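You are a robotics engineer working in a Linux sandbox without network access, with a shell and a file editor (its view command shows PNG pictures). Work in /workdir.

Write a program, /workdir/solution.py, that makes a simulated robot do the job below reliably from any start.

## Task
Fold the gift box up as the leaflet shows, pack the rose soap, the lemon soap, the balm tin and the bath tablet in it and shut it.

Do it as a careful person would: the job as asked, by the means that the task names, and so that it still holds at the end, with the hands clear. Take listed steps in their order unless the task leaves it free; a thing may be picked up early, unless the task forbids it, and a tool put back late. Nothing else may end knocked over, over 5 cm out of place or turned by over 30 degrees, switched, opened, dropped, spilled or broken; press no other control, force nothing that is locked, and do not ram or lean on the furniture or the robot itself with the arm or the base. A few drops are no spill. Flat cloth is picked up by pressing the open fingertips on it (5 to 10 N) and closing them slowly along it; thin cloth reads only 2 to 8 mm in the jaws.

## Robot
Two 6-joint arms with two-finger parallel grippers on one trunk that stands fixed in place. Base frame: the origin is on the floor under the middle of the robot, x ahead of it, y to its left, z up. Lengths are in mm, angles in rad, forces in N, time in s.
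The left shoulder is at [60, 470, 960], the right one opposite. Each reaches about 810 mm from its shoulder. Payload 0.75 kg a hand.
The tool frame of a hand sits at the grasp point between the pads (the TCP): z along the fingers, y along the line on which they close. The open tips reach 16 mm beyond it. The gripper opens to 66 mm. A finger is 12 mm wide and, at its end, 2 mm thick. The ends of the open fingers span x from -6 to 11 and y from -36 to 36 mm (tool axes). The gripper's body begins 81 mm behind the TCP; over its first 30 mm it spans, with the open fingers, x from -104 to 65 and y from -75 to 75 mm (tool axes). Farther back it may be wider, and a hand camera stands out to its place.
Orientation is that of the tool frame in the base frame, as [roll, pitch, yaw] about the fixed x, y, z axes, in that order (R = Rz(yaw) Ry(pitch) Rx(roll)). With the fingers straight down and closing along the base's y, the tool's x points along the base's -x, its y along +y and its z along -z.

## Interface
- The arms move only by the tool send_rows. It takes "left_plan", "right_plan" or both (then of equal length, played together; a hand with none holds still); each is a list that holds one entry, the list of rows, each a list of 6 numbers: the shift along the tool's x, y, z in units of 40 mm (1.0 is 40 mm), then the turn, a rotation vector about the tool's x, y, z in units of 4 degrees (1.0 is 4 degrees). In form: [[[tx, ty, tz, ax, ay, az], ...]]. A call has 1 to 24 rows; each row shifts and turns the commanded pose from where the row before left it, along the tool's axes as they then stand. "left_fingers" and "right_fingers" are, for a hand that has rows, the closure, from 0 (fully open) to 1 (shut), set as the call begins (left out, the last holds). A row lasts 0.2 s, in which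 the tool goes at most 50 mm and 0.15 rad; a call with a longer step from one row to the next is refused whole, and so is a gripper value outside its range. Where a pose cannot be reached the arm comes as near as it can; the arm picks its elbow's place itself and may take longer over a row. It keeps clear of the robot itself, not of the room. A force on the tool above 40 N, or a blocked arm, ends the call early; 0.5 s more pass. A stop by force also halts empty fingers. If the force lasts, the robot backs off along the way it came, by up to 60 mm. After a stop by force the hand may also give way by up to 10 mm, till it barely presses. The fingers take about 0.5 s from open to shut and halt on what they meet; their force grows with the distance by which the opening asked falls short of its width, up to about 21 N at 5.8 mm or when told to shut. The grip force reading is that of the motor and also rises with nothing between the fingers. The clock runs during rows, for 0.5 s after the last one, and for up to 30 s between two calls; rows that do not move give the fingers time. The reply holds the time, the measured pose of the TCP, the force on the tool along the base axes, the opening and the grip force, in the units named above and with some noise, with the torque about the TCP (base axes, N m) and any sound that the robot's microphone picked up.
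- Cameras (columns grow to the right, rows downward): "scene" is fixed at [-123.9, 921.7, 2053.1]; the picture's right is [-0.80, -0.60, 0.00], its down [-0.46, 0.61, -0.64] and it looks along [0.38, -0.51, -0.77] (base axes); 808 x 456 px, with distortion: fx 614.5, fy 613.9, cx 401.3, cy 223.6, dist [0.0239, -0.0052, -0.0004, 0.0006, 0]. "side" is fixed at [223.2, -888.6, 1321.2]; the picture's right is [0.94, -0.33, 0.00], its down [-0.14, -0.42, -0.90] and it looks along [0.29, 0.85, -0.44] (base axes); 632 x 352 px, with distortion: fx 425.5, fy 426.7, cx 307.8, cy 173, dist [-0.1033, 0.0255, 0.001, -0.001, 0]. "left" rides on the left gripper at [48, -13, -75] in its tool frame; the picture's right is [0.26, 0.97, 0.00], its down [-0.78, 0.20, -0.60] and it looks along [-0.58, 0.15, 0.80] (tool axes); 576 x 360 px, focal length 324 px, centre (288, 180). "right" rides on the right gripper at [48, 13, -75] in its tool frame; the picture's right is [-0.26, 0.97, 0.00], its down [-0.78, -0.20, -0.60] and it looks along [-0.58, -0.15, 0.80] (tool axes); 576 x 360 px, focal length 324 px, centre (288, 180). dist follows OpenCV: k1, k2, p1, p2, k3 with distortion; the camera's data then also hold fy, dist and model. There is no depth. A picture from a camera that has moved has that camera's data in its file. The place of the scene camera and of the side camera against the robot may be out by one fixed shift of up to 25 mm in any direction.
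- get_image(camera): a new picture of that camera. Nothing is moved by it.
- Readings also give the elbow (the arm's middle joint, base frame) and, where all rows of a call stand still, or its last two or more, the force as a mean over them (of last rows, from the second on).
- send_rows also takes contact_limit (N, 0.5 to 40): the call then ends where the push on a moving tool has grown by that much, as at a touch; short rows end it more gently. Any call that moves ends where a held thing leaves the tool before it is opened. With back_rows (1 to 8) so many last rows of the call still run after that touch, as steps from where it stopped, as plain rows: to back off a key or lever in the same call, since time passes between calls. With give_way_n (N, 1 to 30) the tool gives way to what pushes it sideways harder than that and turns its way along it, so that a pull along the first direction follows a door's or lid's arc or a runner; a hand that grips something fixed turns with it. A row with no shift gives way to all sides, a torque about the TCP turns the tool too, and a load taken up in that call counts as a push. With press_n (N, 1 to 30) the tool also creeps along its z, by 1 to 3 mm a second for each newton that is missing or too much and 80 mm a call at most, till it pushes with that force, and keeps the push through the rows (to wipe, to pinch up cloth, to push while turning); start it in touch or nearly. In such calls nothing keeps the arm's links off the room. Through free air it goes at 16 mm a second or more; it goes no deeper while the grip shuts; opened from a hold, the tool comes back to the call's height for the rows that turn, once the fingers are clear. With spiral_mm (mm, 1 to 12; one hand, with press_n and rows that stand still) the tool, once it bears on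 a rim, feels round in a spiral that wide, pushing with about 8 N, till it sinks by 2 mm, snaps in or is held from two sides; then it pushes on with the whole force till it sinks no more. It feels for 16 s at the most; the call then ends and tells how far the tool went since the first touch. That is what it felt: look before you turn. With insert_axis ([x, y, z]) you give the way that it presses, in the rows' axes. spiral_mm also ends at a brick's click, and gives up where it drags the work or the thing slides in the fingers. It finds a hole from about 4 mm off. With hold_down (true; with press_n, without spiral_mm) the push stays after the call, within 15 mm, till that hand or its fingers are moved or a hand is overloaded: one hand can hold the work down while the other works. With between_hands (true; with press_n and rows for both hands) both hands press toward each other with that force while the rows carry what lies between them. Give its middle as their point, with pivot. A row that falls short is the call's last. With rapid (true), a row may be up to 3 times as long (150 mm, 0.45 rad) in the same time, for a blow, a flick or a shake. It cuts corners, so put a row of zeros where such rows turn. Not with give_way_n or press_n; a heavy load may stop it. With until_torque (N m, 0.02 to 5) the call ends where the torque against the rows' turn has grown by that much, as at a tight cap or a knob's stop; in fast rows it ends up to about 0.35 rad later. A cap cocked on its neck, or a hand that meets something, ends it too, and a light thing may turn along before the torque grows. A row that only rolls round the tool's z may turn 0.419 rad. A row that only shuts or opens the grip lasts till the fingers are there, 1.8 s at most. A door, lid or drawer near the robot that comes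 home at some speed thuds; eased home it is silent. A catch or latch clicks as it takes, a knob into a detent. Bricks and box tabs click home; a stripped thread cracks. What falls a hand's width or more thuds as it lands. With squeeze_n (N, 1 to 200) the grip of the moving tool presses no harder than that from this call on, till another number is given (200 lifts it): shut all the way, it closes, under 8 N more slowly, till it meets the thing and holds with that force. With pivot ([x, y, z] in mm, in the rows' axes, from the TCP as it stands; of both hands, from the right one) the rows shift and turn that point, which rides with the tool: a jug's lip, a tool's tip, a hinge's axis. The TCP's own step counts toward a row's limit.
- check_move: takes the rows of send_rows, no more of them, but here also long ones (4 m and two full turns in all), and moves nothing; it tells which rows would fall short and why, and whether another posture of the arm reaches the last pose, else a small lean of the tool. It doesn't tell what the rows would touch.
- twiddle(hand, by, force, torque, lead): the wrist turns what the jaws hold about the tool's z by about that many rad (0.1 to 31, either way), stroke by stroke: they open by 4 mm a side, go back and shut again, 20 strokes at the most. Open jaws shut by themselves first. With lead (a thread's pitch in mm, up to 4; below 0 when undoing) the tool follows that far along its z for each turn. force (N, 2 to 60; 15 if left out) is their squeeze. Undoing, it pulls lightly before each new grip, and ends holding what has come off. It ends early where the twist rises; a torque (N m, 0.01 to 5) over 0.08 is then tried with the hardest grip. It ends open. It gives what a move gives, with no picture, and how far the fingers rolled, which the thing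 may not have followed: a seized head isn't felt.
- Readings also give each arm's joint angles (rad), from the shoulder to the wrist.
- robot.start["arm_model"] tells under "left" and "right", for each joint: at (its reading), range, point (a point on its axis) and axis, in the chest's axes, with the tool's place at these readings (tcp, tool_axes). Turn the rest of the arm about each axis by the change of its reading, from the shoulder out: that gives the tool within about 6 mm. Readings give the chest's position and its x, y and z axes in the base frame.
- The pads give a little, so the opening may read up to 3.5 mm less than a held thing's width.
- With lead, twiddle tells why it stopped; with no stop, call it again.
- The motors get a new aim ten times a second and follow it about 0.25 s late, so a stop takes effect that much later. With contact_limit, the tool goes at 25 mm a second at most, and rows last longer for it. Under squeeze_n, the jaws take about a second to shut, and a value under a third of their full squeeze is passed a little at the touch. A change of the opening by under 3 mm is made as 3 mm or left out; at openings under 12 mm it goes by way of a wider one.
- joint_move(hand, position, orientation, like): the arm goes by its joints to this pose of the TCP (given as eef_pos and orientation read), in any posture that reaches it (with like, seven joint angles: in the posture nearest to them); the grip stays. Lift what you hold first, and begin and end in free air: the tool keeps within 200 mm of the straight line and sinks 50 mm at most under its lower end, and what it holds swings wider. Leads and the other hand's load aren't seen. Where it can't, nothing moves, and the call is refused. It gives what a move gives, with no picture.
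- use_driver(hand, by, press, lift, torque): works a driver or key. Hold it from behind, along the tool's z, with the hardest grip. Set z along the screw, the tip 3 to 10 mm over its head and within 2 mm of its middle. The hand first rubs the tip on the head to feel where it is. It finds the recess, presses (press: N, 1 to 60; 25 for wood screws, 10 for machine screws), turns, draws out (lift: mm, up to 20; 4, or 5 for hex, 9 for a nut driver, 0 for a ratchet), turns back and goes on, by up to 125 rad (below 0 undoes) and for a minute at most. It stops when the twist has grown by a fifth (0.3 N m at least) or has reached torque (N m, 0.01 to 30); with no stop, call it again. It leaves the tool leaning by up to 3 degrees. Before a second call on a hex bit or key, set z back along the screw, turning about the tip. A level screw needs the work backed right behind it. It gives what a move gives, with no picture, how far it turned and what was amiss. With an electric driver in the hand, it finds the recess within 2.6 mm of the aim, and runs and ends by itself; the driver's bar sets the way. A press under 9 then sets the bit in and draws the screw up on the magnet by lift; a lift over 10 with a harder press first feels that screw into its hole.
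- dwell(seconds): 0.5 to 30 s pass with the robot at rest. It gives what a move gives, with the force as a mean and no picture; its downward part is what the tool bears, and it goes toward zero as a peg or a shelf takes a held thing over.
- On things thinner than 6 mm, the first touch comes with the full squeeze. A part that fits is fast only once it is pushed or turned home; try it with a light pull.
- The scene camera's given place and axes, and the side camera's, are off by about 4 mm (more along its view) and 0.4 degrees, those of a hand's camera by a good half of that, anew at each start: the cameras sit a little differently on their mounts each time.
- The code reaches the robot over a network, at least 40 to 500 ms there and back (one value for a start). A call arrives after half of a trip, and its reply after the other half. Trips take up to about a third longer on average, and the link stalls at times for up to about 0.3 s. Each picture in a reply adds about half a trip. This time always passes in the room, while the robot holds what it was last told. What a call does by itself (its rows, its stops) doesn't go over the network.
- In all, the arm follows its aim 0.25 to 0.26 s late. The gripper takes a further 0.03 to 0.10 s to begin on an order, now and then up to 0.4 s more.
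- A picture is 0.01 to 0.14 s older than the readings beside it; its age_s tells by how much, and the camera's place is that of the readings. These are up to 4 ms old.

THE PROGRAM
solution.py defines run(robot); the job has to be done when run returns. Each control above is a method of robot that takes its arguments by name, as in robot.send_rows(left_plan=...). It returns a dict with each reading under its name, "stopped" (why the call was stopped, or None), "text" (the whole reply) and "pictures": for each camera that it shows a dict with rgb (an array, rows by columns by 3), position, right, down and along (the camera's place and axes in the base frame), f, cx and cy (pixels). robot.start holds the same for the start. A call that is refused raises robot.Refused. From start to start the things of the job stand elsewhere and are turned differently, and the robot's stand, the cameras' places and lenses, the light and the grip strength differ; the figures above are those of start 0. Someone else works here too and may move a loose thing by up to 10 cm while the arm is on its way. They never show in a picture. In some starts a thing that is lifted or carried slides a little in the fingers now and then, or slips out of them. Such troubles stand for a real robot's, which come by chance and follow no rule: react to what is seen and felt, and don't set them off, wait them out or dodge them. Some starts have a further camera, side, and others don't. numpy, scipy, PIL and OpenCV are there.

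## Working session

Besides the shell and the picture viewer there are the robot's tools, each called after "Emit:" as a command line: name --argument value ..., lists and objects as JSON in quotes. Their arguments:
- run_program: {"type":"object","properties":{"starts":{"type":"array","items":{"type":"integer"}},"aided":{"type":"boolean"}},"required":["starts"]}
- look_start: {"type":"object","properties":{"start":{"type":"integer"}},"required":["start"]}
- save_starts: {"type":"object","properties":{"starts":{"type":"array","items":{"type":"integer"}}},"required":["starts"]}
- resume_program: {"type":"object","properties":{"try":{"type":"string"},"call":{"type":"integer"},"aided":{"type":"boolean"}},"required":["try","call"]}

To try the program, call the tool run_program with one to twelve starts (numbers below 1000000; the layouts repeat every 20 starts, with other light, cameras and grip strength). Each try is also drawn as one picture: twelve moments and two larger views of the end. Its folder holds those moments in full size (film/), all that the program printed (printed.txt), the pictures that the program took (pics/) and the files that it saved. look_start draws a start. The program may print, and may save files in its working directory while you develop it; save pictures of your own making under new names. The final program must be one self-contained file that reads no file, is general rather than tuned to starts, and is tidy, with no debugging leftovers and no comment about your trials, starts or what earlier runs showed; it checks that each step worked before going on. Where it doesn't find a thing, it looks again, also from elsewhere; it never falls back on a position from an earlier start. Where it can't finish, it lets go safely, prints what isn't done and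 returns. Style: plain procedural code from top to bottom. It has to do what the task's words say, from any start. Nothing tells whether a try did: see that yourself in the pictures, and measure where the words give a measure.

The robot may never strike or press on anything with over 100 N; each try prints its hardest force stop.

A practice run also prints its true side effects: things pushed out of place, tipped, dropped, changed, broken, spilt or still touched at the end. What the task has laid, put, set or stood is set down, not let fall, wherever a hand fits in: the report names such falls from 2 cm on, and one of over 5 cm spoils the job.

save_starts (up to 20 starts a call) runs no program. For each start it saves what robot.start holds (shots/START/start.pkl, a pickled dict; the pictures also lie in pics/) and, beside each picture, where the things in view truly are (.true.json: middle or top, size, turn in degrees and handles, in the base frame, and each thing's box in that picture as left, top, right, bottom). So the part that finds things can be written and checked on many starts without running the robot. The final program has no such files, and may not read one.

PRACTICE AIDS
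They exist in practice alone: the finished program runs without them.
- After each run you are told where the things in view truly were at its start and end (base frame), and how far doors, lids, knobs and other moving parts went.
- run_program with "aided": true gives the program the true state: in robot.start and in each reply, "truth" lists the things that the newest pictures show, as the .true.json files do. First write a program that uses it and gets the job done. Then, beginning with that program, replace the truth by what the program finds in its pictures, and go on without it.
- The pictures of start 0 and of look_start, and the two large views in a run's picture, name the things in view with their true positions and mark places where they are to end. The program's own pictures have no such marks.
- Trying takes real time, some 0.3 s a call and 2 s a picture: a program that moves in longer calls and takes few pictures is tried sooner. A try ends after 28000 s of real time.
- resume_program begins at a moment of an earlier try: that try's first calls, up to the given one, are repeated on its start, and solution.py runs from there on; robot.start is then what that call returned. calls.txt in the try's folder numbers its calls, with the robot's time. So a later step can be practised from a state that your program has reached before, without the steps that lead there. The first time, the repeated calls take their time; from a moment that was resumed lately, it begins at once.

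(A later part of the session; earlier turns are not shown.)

```bash
cd /workdir && cat src/5_fold.py
```

```text
# ---------------------------------------------------------------- holding and shifting the box

def placed(panel, angles=None):
    """The rotation and shift that take a panel from the flat blank to its place in the box's frame, with some creases set anew."""
    state = world.state.copy()
    state[PART['box']] = 0
    for crease, degrees in (angles or {}).items():
        state[index(crease)] = degrees
    Rs, ts = panel_frames(state)
    return Rs[list(PANELS).index(panel)], ts[list(PANELS).index(panel)]


def low_corner(R):
    """From the middle of a fingertip's end to its lowest corner."""
    return R[:, 0] * np.interp(R[2, 0], (-0.05, 0.05), (11, -6))


def settle(hand):
    """Takes the place where the hand has got to as the place where it should be."""
    world.arms[hand].q = inverse(world.arms[hand], *read_pose(world.reply, hand))[0]


def hold_down(hand, place, R, force=22, width=50):
    """Presses the fingertips on the card, unless they already press."""
    if presses(hand):
        return
    make_way_for(hand)
    place = place - low_corner(R)
    travel(hand, at(place + 20 * Z, R), 100, width=width)
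    move(hand, [at(place + 2 * Z, R), at(place - Z, R), at(place, R, -force * Z)], step=6)
    unsettle(4, 2)


def hold_base(hand):
    if hand == 'left':
        hold_down(hand, np.array([0, 23, 3]), aim(-90, 42))
    else:
        hold_down(hand, np.array([0, -36, 3]), aim(90, 40), width=0)


def let_go(hand):
    if presses(hand):
        settle(hand)
        move(hand, [here(hand), here(hand, 8 * Z), here(hand, 70 * Z)], step=12)
        unsettle(5, 2)


def braced(hand, force, weight=22):
    """The stop at which the hand that holds the box down also meets a sideways force."""
    return [here(hand, force=-0.6 * force * (1, 1, 0) - weight * Z)]


def box_is_at(goal, slack):
    x, y, _, yaw = world.state[PART['box']]
    return np.all(np.abs(np.subtract((x, y), goal)) < slack) and abs(yaw) < np.max(slack) / 3


def riding(hand, pose):
    """Where a hand that presses on the box will be once the box has slid to a pose (x, y, z, yaw)."""
    (p, R, _), start = here(hand), world.state[PART['box']]
    return turn(Z, pose[3] - start[3]) @ (p - start[:3]) + pose[:3], R


def drag_blank(goal):
    """Slides the flat blank square onto a place under both hands' pressed fingertips, as far at a time as they reach."""
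    for _ in range(6):
        if box_is_at(goal, (np.interp(world.edge, (215, 245), (8, 14)), 15)):
            return
        for hand, place in (('left', np.array([0, 150, 3])), ('right', np.array([0, -200, 3]))):
            hold_down(hand, place, stretched_tool(hand, place, 15), 9)
        start, *poses = np.linspace(world.state[PART['box']], np.r_[on_counter(*goal), 0], 16)
        poses = [start] + [pose for pose in poses if all(reachable(hand, riding(hand, pose), 0.08) for hand in HANDS)]
        paths = {}
        for hand in HANDS:
            way = riding(hand, poses[-1])[0] - here(hand)[0]
            pull = 6 * way / max(np.linalg.norm(way), 5)
            paths[hand] = [(*riding(hand, pose), pull - 9 * Z) for pose in poses] + [(*riding(hand, poses[-1]), -9 * Z)]
        move('right', paths['right'], brace=paths['left'])
        world.state[PART['box']] = poses[-1]
        for hand in HANDS:
            let_go(hand)
        unsettle(15, 4)
        observe('right', (-20, 0, 0), aim(heading_to('right', NONE), 10), 280)
    if not box_is_at(goal, 30):
        raise Failed('the flat box would not slide')


def take_wall():
    """Pinches the front wall once it is locked, else the near side. Returns the hand and its place and orientation."""
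    if world.locked:
        hand, place, R = 'left', np.array([0, 78.3, 22]), aim(-90, 8, -90)
    else:
        axes, shift = placed('near')
        hand, place, R = 'right', axes @ (-98, -35, 0) + shift, ear_pose(-1)
    make_way_for(hand)
    travel(hand, at(place - 45 * R[:, 2], R), 100, width=44)
    move(hand, [at(place, R)], step=15)
    if grip(hand, 0) < 0.8:
        raise Failed('the wall was missed')
    return hand, place, R


def leave_wall(hand, place, R):
    grip(hand, 44, 2)
    move(hand, [at(place - 60 * R[:, 2], R)])
    unsettle(8, 5)


def carry(goal, slack):
    """Slides the box square onto a place by one of its walls, unless the lid covers them."""
    for _ in range(4):
        if box_is_at(goal, slack) or angle('back') + angle('lid') > 120:
            return
        for hand in HANDS:
            let_go(hand)
        hand, place, R = take_wall()
        world.state[PART['box']] = *on_counter(*goal), 0
        move(hand, [at(place, R)], step=12, rest=1)
        leave_wall(hand, place, R)
        observe(hand, place * (0.5, 0.5, 0), R)
    if not box_is_at(goal, 2 * slack):
        raise Failed('the box would not be moved')


def tilt_tray(panel, press, degrees):
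    """Starts a crease from its long end: the left hand holds the flat panel down and the right tilts the rest up."""
    for hand in HANDS:
        let_go(hand)
    observe('right', (-30, -10, 0), ear_pose(-1))
    _, place, R = take_wall()
    move('right', [at(place, R, -2 * Z)])
    hold_down('left', np.array([*press, 3]), aim(-90, 42), 20, 14)
    point, axis = np.r_[PANELS[panel][1], HALF_CARD], np.r_[PANELS[panel][2], 0]

    def stop(degrees, lift=0):
        tilt = turn(axis, -degrees)
        return at(point + tilt @ (place - point), turn(axis, -degrees / 2) @ R, lift * tilt[:, 2])

    rest = 0.55 * (degrees - 10)
    move('right', [stop(a, 2.5) for a in np.linspace(0, degrees, 8)[1:]] + [stop(degrees, 2.5)] * 2 + [stop(degrees - 10), stop(rest)],
         step=15)
    let_go('left')
    move('right', [stop(0)], step=10, rest=1)
    leave_wall('right', place, R)
    expect({panel: rest}, 5)


def observe(hand, target, R, distance=220, guesses=({},)):
    """Looks at the box with a hand's camera; if it is not made out, with the scene camera and then from farther off."""
    target, before = np.array(target, float), box_frame()[1]
    shot = view(hand, target, R, distance, guesses=guesses)
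    if not shot or shot.misfit > 0.25:
        overview(guesses)
        shot = view(hand, target * 0.5, R, distance + 80, guesses=guesses)
    if not shot:
        raise Failed('the box was lost from sight')
    if presses(OTHER[hand]) and np.linalg.norm(box_frame()[1] - before) > 30:
        raise Failed('the box has moved')
    return shot


def each(crease, angles):
    return [{crease: degrees} for degrees in angles]


# ---------------------------------------------------------------- sides and ears

def side_pose(s):
    """The right hand's pose for the near (-1) or the far (1) side: leaning back, its pads along the crease."""
    R = turn(X, 20) @ aim(90 + 90 * s, 6 if s > 0 else 28, 90 * s)
    return R @ turn(Z, 10 * s * np.sign(R[2, 0] * R[0, 1]))


def bend_side(name, s):
    """Gets a pad under a side's edge and pushes the side right over, so that it springs back to about upright."""
    R, start, length, radius, end = side_pose(s), angle(name), 43, 30, 163
    finger, slope = np.sign(R[0, 1] * s), np.degrees(np.arctan2(-R[2, 2], -s * R[0, 2]))
    overlap = min(length - radius, length * unit(start)[1] - 1) if s > 0 else length - radius

    def arc(degrees, effort=1):
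        cos, sin = unit(degrees)
        along, normal = np.array([s * cos, 0, sin]), np.array([-s * sin, 0, cos])
        back = np.insert(unit(max(degrees, slope)), 1, 0) * (s, 1, 1)
        p = length * along - np.interp(degrees, (45, 80), (overlap, length - radius)) * back
        force = normal * np.interp(degrees, (0, 17, 35, 130, end), (0, 5, 3, 4.5, 20)) - along * np.interp(degrees, (20, 60), (5, 0))
        return at((76.5 * s, -62, 1.5 - low_corner(R)[2]) + p - 1.5 * normal, R, effort * force)

    p, tool, _ = arc(start)
    p = p + box_frame()[0] @ (8 * s * X)
    travel('right', (p - 30 * tool[:, 2], tool, NONE), 80, finger, 50)
    move('right', [(p, tool, NONE)] + [arc(a) for a in np.r_[start:140:9, 140:end:4, end]], finger, step=6, rest=5)
    move('right', [arc(150, 0.3), arc(130, 0.5), arc(110, 0.2), arc(90, 0), arc(70, 0), at((110 * s, -62, 75), R)], finger, step=10)
    unsettle()
    expect({name: 85, name + ' front ear': -33, name + ' back ear': -33}, 10)


def fold_side(name, s):
    """The near side is begun where it overhangs the counter, the far side by tilting the blank."""
    for attempt in range(7):
        flat, angles = angle(name) < 12, (0, 20, 50, 82)
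        if flat and s < 0:
            drag_blank((max(world.edge + 85, 306), max(-100, -100 + 0.9 * (world.edge - 335))))
        elif flat:
            tilt_tray(name, (93, 55), 44)
            angles = angles[1:]
        hold_down('left', np.array([-15 * s, 23, 3]), aim(-90, 42))
        observe('right', (85 * s, -25, 15), side_pose(s), guesses=each(name, angles))
        if stands(name, 79 - 1.5 * attempt):
            let_go('left')
            return
        if flat or angle(name) >= 12:
            bend_side(name, s)
    raise Failed(f'the {name} side would not stand')


def ear_pose(end):
    return turn(X, -22 * end) @ aim(0, 0, 90 * end)


def bend_ear(hand, s, end, narrowest):
    """Swings an ear in round its upright crease and pinches it back toward its side."""
    R = ear_pose(end)
    inner = np.sign(-s * R[0, 1])

    def stop(inward, outward, up=0, lean=0):
        return at((s * (76.5 - inward), end * (78.3 + outward), 10 + up), turn(s * Y, lean) @ R)

    travel(hand, stop(-44, 38, 50, 10), 90, -inner, 54)
    move(hand, [stop(*p, 0, 10) for p in ((-44, 28), (-22, 32), (0, 38), (20, 34), (34, 18), (38, 0))], -inner, step=10)
    move(hand, [stop(34, 18, 0, 10), stop(20, 40, 15, 10), stop(15, 50, 45, 5), stop(-40, 52, 45)], -inner, step=15)
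    move(hand, [stop(*p) for p in ((12, 42), (28, 28), (37, 10), (36, -4), (34, -12))], inner, step=8)
    for p, width, rest in (((-3, -16), 42, 0), ((-2, -28), 28, 0), ((-2, -32), narrowest, 1), ((-2, -28), 28, 0), ((-6, -16), 46, 0)):
        move(hand, [stop(*p)], -inner, width, step=5, rest=rest)
    move(hand, [stop(-10, -10), stop(-10, 16), stop(-10, 30, 55)], -inner, step=10)
    unsettle()


def fold_ears(hand, end):
    """Folds in both back ears (end -1) or both front ears (end 1)."""
    hold_base(OTHER[hand])
    for side, s in (('near', -1), ('far', 1)):
        name = side + (' front ear' if end > 0 else ' back ear')
        for attempt in range(4):
            observe(hand, (50 * s, 80 * end, 25), ear_pose(end), guesses=each(name, (-33, 0, 30, 60, 85)))
            if stands(name, 76 - 3 * attempt):
                break
            bend_ear(hand, s, end, 12)
            expect({name: 85}, 10)
        else:
            raise Failed(f'the {name} would not stay in')


# ---------------------------------------------------------------- the front wall

FRONT, LOCKED, SPRUNG = ('front', 'top', 'inner'), (89, 84, 95), (46, 60, 50)


def front_stop(y, z, tilt, force=(0, 0)):
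    """A stop of the left hand over the box's middle line; its finger -1 is the one toward the back."""
    return at((0, y, z), aim(-90, tilt, -90), np.array([0, *force]))


def front_fold():
    return angle('top') + angle('inner')


def on_inner(front, fold, off=1.5, along=31):
    """A point (y, z) on the inner wall's outer face."""
    return ((81.5, 1.5) + 43.1 * unit(front) + 6.6 * unit(front + min(0.85 * fold, 90))
            + along * unit(front + fold) + off * unit(front + fold - 90))


def raise_front():
    """Pushes the front wall up against the ears, then overbends the top crease by pressing ever closer beside it."""
    def stop(centre, radius, degrees, push):
        return front_stop(*(centre + radius * unit(degrees) + 3.5 * unit(degrees - 90)), 35, push * unit(degrees + 90))

    def lever(degrees):  # long while the push is level, since the ears bear little
        return np.interp(degrees + front_fold(), (110, 150, 170), (38, 20, 14))

    def beside_top(front, degrees, push):
        return stop((81.5, 1.5) + 43.1 * unit(front), lever(degrees), degrees, push)

    travel('left', front_stop(200, 45, 35), 80, width=0)
    move('left', [front_stop(188, 4, 35), front_stop(166, 6, 35), front_stop(158, 18, 35, (-2, 2))]
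         + [stop((81.5, 1.5), radius, a, 2.5) for a, radius in np.linspace((30, 76), (88, 43 + lever(88)), 5)], step=8)
    for way, push in ((((91, 110, 4), (91, 120, 5), (91, 130, 6), (91, 140, 8), (91, 150, 12)), 6),
                      (((91, 165, 15), (88, 178, 17), (75, 176, 18)), 2),
                      (((62, 169, 18), (52, 163, 18)), 6), (((42, 157, 18),), 6), (((32, 151, 17),), 6)):
        move('left', [beside_top(*a) for a in way], step=3, rest=1, brace=braced('right', -push * Y))
        if felt_tip('left')[2] < 33:
            break
    move('left', [beside_top(40, 120, 0), front_stop(135, 82, 35)], step=8, brace=braced('right', NONE))
    unsettle()
    expect({'front': 40, 'top': 62}, 8)


def pinch_front():
    """Shuts the jaws on the rolled wall. Where they bear too high to drive its tabs along the base, they take it anew lower down."""
    for attempt in range(3):
        if attempt:
            eased = 49 - 2 * attempt
            move('left', [front_stop(eased, 24, 0)], -1, 87 - eased, step=4, rest=1)
            for y in (eased + 1, 54, 60, 67, 73):
                move('left', [front_stop(y, 14, 0, (0, -10))], -1, 85 - y, step=4)
        move('left', [front_stop(78, 13, 0)], 0, 0, step=4, rest=2)
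        if world.reply['left_opening'] < 13:
            return
    raise Failed('the inner wall has jammed')


def press_tabs(clicks):
    """Drags the pinched wall downward till both tabs have clicked, and lets go of it."""
    for _ in range(3):
        if world.clicks >= clicks + 2:
            break
        grip('left', 18)
        move('left', [front_stop(78.3, 28, 0)], step=8)
        grip('left', 0, 5, squeeze_n=9)
        move('left', [front_stop(78.3, 28, 0, (0, -20)), front_stop(78.3, 12, 0, (0, -22))], step=4)
        grip('left', 0, squeeze_n=200)
        move('left', [front_stop(78.3, 12, 0)])
    grip('left', 30)
    move('left', [front_stop(78.3, 80, 0)])


def draw_front_up():
    """Stands the front wall up with the finger that bears on the inner wall."""
    front, fold = angle('front'), front_fold()
    upright = np.interp(front, (37, 45), (90, 85))  # a wall that springs back little would overshoot and push the ears in

    def stop(front, fold, tilt, push, off=1.5, along=31):
        return front_stop(*on_inner(front, fold, off, along), tilt, push * unit(front + fold + 90))

    p, R, _ = stop(front, fold, 30, 0, 16, 20)
    travel('left', (p + 40 * Z, R, NONE), 110, -1, 50)
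    move('left', [(p, R, NONE)] + [stop(front + share * (upright - 3 - front), fold + share * max(70 - fold, 0), 30, 3 * share, 1.5, along)
                                   for share, along in ((0, 20), (0.35, 19), (0.7, 22), (1, 28))], -1, step=8)
    move('left', [stop(upright - 1, max(fold, 75), 28, 5), stop(upright, 92, 20, 6)], -1, 43, step=5, rest=1)


def push_front_up():
    """Stands the front wall up from behind, since an inner wall that is bent already would be pressed into the ears."""
    travel('left', front_stop(135, 60, 35), 110, 1, FULL_WIDTH)
    move('left', [front_stop(135, 20, 35), front_stop(112, 24, 35, (-1, -1)), front_stop(84, 27, 35, (-4, -3))], 1, step=8)
    move('left', [front_stop(84, 27, 35, (-4, -3))], 1, 43, rest=1)
    move('left', [front_stop(84, 30, 20, (-3, -7))], 1, step=5, rest=1)


def sweep_front():
    """Leads the inner wall round. Where it rides on the ears, the finger eases off so that they spring back."""
    def sweep(*stages):
        for fold, tilt in stages:
            y, z = on_inner(90, fold)
            move('left', [front_stop(y, z, tilt, (0, -12))], -1, (84 - y) / unit(tilt)[0], step=4)

    for attempt in range(4):
        if attempt:
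            move('left', [front_stop(47 + attempt, 40, 8), front_stop(47 + attempt, 52, 20)], -1, 43, step=5, rest=1)
        sweep((110, 8), (125, 0), (140, 0))
        if felt_tip('left', -1)[2] < 27:
            break
    sweep((155, 0), (168, 0), (180, 0))


def roll_front():
    """Rolls the inner wall over the ears with one finger while the other backs the wall, and pinches its tabs home."""
    clicks = world.clicks
    (draw_front_up if front_fold() < 82 else push_front_up)()
    if felt_tip('left', -1)[2] > on_inner(90, 92)[1] + 4:  # the finger has slipped over the edge
        move('left', [front_stop(60, 90, 20)], -1, step=8)
        unsettle()
        expect(dict(front=35, top=65), 10)
        return
    sweep_front()
    pinch_front()
    press_tabs(clicks)
    unsettle()
    expect(dict(zip(FRONT, LOCKED if world.clicks > clicks else SPRUNG)), 6)


def fold_front():
    stages = (0, 0, 0), (14, 0, 0), (46, 5, 0), (46, 32, 2), (40, 62, 2), (50, 33, 67), SPRUNG, LOCKED
    guesses = [dict(zip(FRONT, angles)) for angles in stages]
    for attempt in range(7):
        if angle('front') < 7:
            tilt_tray('front', (0, 101), 35)
        hold_base('right')
        observe('left', (-15, 90, 20), turn(Y, -15) @ aim(-90, 20, -90), 290, guesses)
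        if world.clicks and angle('front') > 80 and front_fold() > 160:
            world.locked = dict(zip(FRONT, LOCKED)) | dict.fromkeys(('near', 'far', 'near front ear', 'far front ear'), 89)
            let_go('right')
            return
        if angle('front') > 25 and angle('top') > 52 - 3 * attempt:
            roll_front()
        elif angle('front') >= 7:
            raise_front()
    raise Failed('the front wall would not lock')
```

View /workdir/v/a.png

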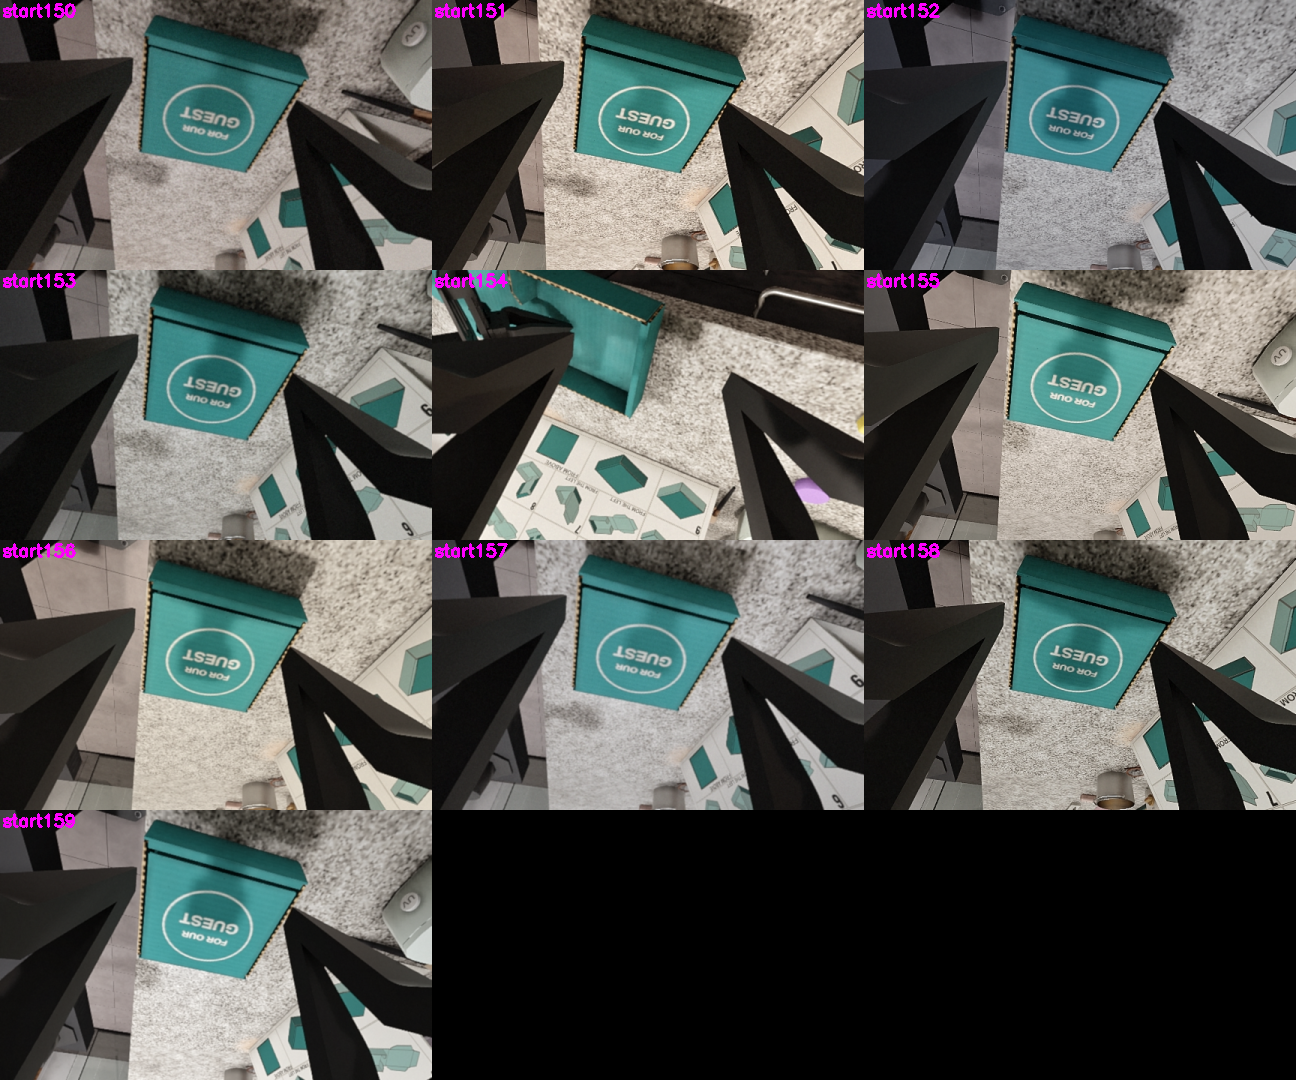

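```bash
cd /workdir && ls runs/152_start154 runs/152_start154/pics | head -150; cat runs/152_start154/printed.txt; head -5 runs/152_start154/calls.txt; wc -l runs/152_start154/calls.txt; grep -n -i "click" runs/152_start154/calls.txt | head
```

```text
runs/152_start154:
calls.txt
film
film.png
pics
printed.txt
solution.py

runs/152_start154/pics:
000_left.json
000_left.png
000_right.json
000_right.png
000_scene.json
000_scene.png
000_side.json
000_side.png
003_scene.json
003_scene.png
007_left.json
007_left.png
011_left.json
011_left.png
015_left.json
015_left.png
017_left.json
017_left.png
022_right.json
022_right.png
026_right.json
026_right.png
030_right.json
030_right.png
033_right.json
033_right.png
035_scene.json
035_scene.png
037_left.json
037_left.png
040_left.json
040_left.png
049_left.json
049_left.png
059_left.json
059_left.png
068_left.json
068_left.png
090_right.json
090_right.png
096_right.json
096_right.png
104_right.json
104_right.png
115_right.json
115_right.png
117_right.json
117_right.png
136_right.json
136_right.png
143_right.json
143_right.png
150_right.json
150_right.png
164_right.json
164_right.png
166_right.json
166_right.png
180_right.json
180_right.png
191_right.json
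191_right.png
195_left.json
195_left.png
208_left.json
208_left.png
211_left.json
211_left.png
224_left.json
224_left.png
228_right.json
228_right.png
246_left.json
246_left.png
258_left.json
258_left.png
295_left.json
295_left.png
330_left.json
330_left.png
364_left.json
364_left.png
399_left.json
399_left.png
433_left.json
433_left.png
472_scene.json
472_scene.png
480_right.json
480_right.png
484_left.json
484_left.png
518_left.json
518_left.png
540_scene.json
540_scene.png
544_left.json
544_left.png
578_left.json
578_left.png
612_left.json
612_left.png
646_left.json
646_left.png
680_left.json
680_left.png
714_left.json
714_left.png
748_left.json
748_left.png
Stopped, since the front wall would not lock. Not done: the front wall, the back wall, the near wing, the far wing, the flap, packing, shutting
1 0.8 s joint_move
2 1.6 s joint_move
3 1.7 s get_image
4 4.8 s send_rows
5 7.2 s send_rows
723 runs/152_start154/calls.txt
```

```bash
cd /workdir && cat dev/pm.py | head -40; python3 dev/pm.py 152_start154 4 0.6 220 760; sed -n 225,300p runs/152_start154/calls.txt
```

```text
import sys,glob,cv2,numpy as np,os
# pm.py RUN cols scale lo hi : montage of the program's own pictures
d=glob.glob('/workdir/runs/'+sys.argv[1]+'*')[0];cols=int(sys.argv[2]);sc=float(sys.argv[3]);lo,hi=map(int,sys.argv[4:6]);ims=[]
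for f in sorted(glob.glob(d+'/pics/*.png')):
    n=os.path.basename(f)
    if lo<=int(n[:3])<=hi:
        im=cv2.resize(cv2.imread(f),(int(576*sc),int(360*sc)),interpolation=cv2.INTER_AREA);cv2.putText(im,n[:-4],(2,16),0,.55,(255,0,255),2);ims.append(im)
ims+=[ims[0]*0]*(-len(ims)%cols);cv2.imwrite('/workdir/v/a.png',np.vstack([np.hstack(ims[i:i+cols]) for i in range(0,len(ims),cols)]))
225 482.8 s send_rows
226 483.6 s joint_move
227 484.4 s joint_move
228 485.3 s send_rows
229 487.0 s send_rows
230 489.3 s send_rows
231 490.3 s send_rows
232 492.5 s send_rows
233 494.9 s send_rows
234 496.1 s send_rows
235 497.6 s send_rows
236 499.0 s send_rows
237 500.2 s send_rows
238 502.6 s send_rows
239 505.0 s send_rows
240 506.2 s send_rows
241 507.7 s send_rows
242 509.1 s send_rows
243 510.3 s send_rows
244 512.7 s send_rows
245 515.1 s send_rows
246 516.3 s send_rows
247 517.8 s send_rows
248 519.2 s send_rows
249 520.4 s send_rows
250 523.6 s send_rows
251 523.7 s get_image
252 527.0 s send_rows
253 530.0 s send_rows
254 531.1 s send_rows
255 532.7 s send_rows
256 533.9 s send_rows
257 535.2 s send_rows
258 536.5 s send_rows
259 537.7 s send_rows
260 538.7 s send_rows
261 539.7 s send_rows
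262 541.3 s send_rows
263 543.1 s send_rows
264 544.2 s send_rows
265 546.4 s send_rows
266 548.8 s send_rows
267 550.0 s send_rows
268 551.4 s send_rows
269 552.8 s send_rows
270 554.1 s send_rows
271 556.3 s send_rows
272 558.8 s send_rows
273 560.0 s send_rows
274 561.4 s send_rows
275 562.8 s send_rows
276 564.0 s send_rows
277 566.3 s send_rows
278 568.7 s send_rows
279 569.9 s send_rows
280 571.3 s send_rows
281 573.2 s send_rows
282 574.4 s send_rows
283 577.6 s send_rows
284 577.7 s get_image
285 581.2 s send_rows
286 584.2 s send_rows
287 585.2 s send_rows
288 586.8 s send_rows
289 588.0 s send_rows
290 589.3 s send_rows
291 590.5 s send_rows
292 591.7 s send_rows
293 592.7 s send_rows
294 593.8 s send_rows
295 595.4 s send_rows
296 597.2 s send_rows
297 598.2 s send_rows
298 600.4 s send_rows
299 602.9 s send_rows
300 604.1 s send_rows
```

```bash
cd /workdir && cat src/7_run.py; cat dev/b.sh; cat dev/t_front2.py; cat dev/t_probe.py; ls dev
```

```text
# ---------------------------------------------------------------- the job

SLOTS_IN_TRAY = {'lemon soap': (-30, -32), 'rose soap': (30, -32), 'balm tin': (-30, 27), 'bath tablet': (30, 27)}


def seen_in_tray(shot, name):
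    """The points (x, y) of the tray, a square millimetre each, at which a thing's top shows."""
    axes, origin = box_frame()
    grid = counter_grid((3 + THING_HEIGHT) * Z, 72, 1)
    points = origin + grid @ axes.T
    beside = np.linalg.norm((points - world.things[name][0])[..., :2], axis=2) < 24
    colourless = (shot.card < 1) & (shot.light > 60) if name == 'balm tin' else washed_out(shot)
    mask = shows(shot, coloured(shot, name), points) | beside & shows(shot, colourless, points)
    return grid[cv2.morphologyEx(np.uint8(mask), cv2.MORPH_OPEN, np.ones((5, 5))) > 0][:, :2]


def free_slot(name, taken):
    """The place nearest to a thing's own slot that leaves room for it and the fingers."""
    half = np.array([girth(name) / 2 + 11, max(THINGS[name][3], girth(name)) / 2 + 2])
    slots = counter_grid(NONE, 40, 2)[..., :2].reshape(-1, 2)
    slots = slots[np.abs(slots[:, 0]) <= 34]
    return min(slots, key=lambda slot: (np.abs(taken - slot) < half).all(1).sum() + np.linalg.norm(slot - SLOTS_IN_TRAY[name]))


def pack():
    let_go('left')
    for _ in range(12):
        unsettle(1, 1)
        shot = observe('left', NONE, aim(-90, 8, -90), 250)
        packed = {name: seen_in_tray(shot, name) for name in SLOTS_IN_TRAY}
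        loose = [name for name in packed if len(packed[name]) < 0.25 * THINGS[name][3] * THINGS[name][4]]
        if not loose:
            return
        slot = free_slot(loose[0], np.vstack(list(packed.values())))
        shift_thing(loose[0], (at((*slot, 3), np.eye(3))[0], 90 + world.state[PART['box']][3]), 50)
    raise Failed('not everything is in the box')


def withdraw():
    """Opens both hands and takes them away from the box."""
    for hand in HANDS:
        try:
            settle(hand)
            p, R, _ = here(hand)
            move(hand, [(p, R, NONE)])
            if world.reply[hand + '_opening'] > world.arms[hand].width + 0.8:
                grip(hand, min(world.reply[hand + '_opening'] + 24, FULL_WIDTH), squeeze_n=200)
            if in_box(p)[2] < 150:
                move(hand, [(p - 40 * R[:, 2] + rise * Z, R, NONE) for rise in (0, 40)], step=12)
            park(hand)
        except (Failed, world.robot.Refused):
            continue


# What is to be done; the y to which the box is shifted for it and by how much it may be off; and how it is done.
STEPS = [
    ('finding everything', None, survey, ()),
    ('making room', None, clear_things, (265,)),
    ('the near side', None, fold_side, ('near', -1)),
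    ('the far side', (-72, 12), fold_side, ('far', 1)),
    ('the back ears', (-75, 25), fold_ears, ('right', -1)),
    ('the front ears', (-38, 12), fold_ears, ('left', 1)),
    ('the front wall', (-38, 22), fold_front, ()),
    ('the back wall', (-45, 16), fold_back, ()),
    ('the near wing', (-45, 25), fold_wing, (-1,)),
    ('the far wing', (-45, 25), fold_wing, (1,)),
    ('the flap', (-45, 21), fold_flap, ()),
    ('packing', (55, 15), pack, ()),
    ('shutting', (55, 25), shut, ()),
]


def do(place, step, arguments, attempts=3):
    """Runs one step, starting it afresh after a mishap. Returns what went wrong last, or None if it worked."""
    trouble = None
    for attempt in range(attempts):
        try:
            if attempt and step is not survey:
                overview()
            if place:
                y, slack = place
                carry((np.clip(390, world.edge + (90 if y > 0 else 50), world.edge + 140), y), min(slack, 10) if attempt else slack)
            step(*arguments)
            return None
        except (Failed, world.robot.Refused) as error:
            trouble = error
            withdraw()
    return trouble


def run(robot):
    begin(robot)
    for number, (_, *step) in enumerate(STEPS):
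        trouble = do(*step)
        if trouble:
            print(f'Stopped, since {trouble}. Not done:', ', '.join(name for name, *_ in STEPS[number:]))
            return
    withdraw()
    print('The box is folded, packed and shut.')
#!/bin/sh
# usage: b.sh [ck.pkl] < test code
cd /workdir
cat src/*.py dev/dbg.py > solution.py
python3 -c "
import sys,zlib,base64
print('CK=%r'%(base64.b64encode(zlib.compress(open(sys.argv[1],'rb').read())) if len(sys.argv)>1 else None))" $1 >> solution.py
cat >> solution.py
python3 -m py_compile solution.py
_mv=move
D.say=1
def adopt(robot):
    D.ang={};D.box=None;note(robot.start);robot.get_image(camera='scene');robot.get_image(camera='left');robot.get_image(camera='right')
    world.state[PART['box']][:2]=D.box[:2];world.state[PART['box']][3]=D.box[2]
    expect(dict(zip(FRONT,SPRUNG))|D.ang,6);unsettle()
    for h in HANDS:
        world.arms[h].width=66 if robot.start[h+'_opening']>60 else 0;world.arms[h].force=NONE;take_over(h);settle(h)
    _mv('right',[here('right',60*Z)])
def test(robot):
    adopt(robot);D.tries=1;rest_from(6,7);final()
def test(robot):
    D.ang={};D.box=None;note(robot.start)
    for c in ('scene','left','right'): robot.get_image(camera=c)
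    r=robot.start;p,R=read_pose(r,'left')
    brief(np.array(D.box),{short(k):round(v) for k,v in D.ang.items()},'L',p+R@tip_lever(-1,r['left_opening'])-(*D.box[:2],838),r['left_opening'],r['left_wrist_force'])
a1.py
a2.py
a3.py
a4.py
a5.py
a6.py
a7.py
b.sh
base0.py
base1.py
cal12.pkl
cal5.pkl
camfits.pkl
clean_v4.py
clean_v5.py
clean_v6.py
clean_v7.py
clean_v8.py
clean_v9.py
dbg.py
dry.py
ends.py
fake.py
fingers.pkl
forces.py
fr.py
k2.py
kin.py
lagdata.pkl
lib2.py
lib3.py
lift.py
load.py
m.py
mk.sh
mont.py
o.sh
off.py
ops2.py
ops3.py
ops3_old.py
orth2.py
orth3.py
ortho.py
outline.py
pm.py
s.sh
src_v1
src_v2
src_v3
src_v4
src_v5b
src_v6
src_v7
src_v8
src_v9
t1.py
t2.py
t3.py
t4.py
t_draw.py
t_front.py
t_front2.py
t_lay.py
t_metal.py
t_pinch.py
t_probe.py
t_reach.py
t_stand.py
t_sweep.py
vfit.py
vis.py
```

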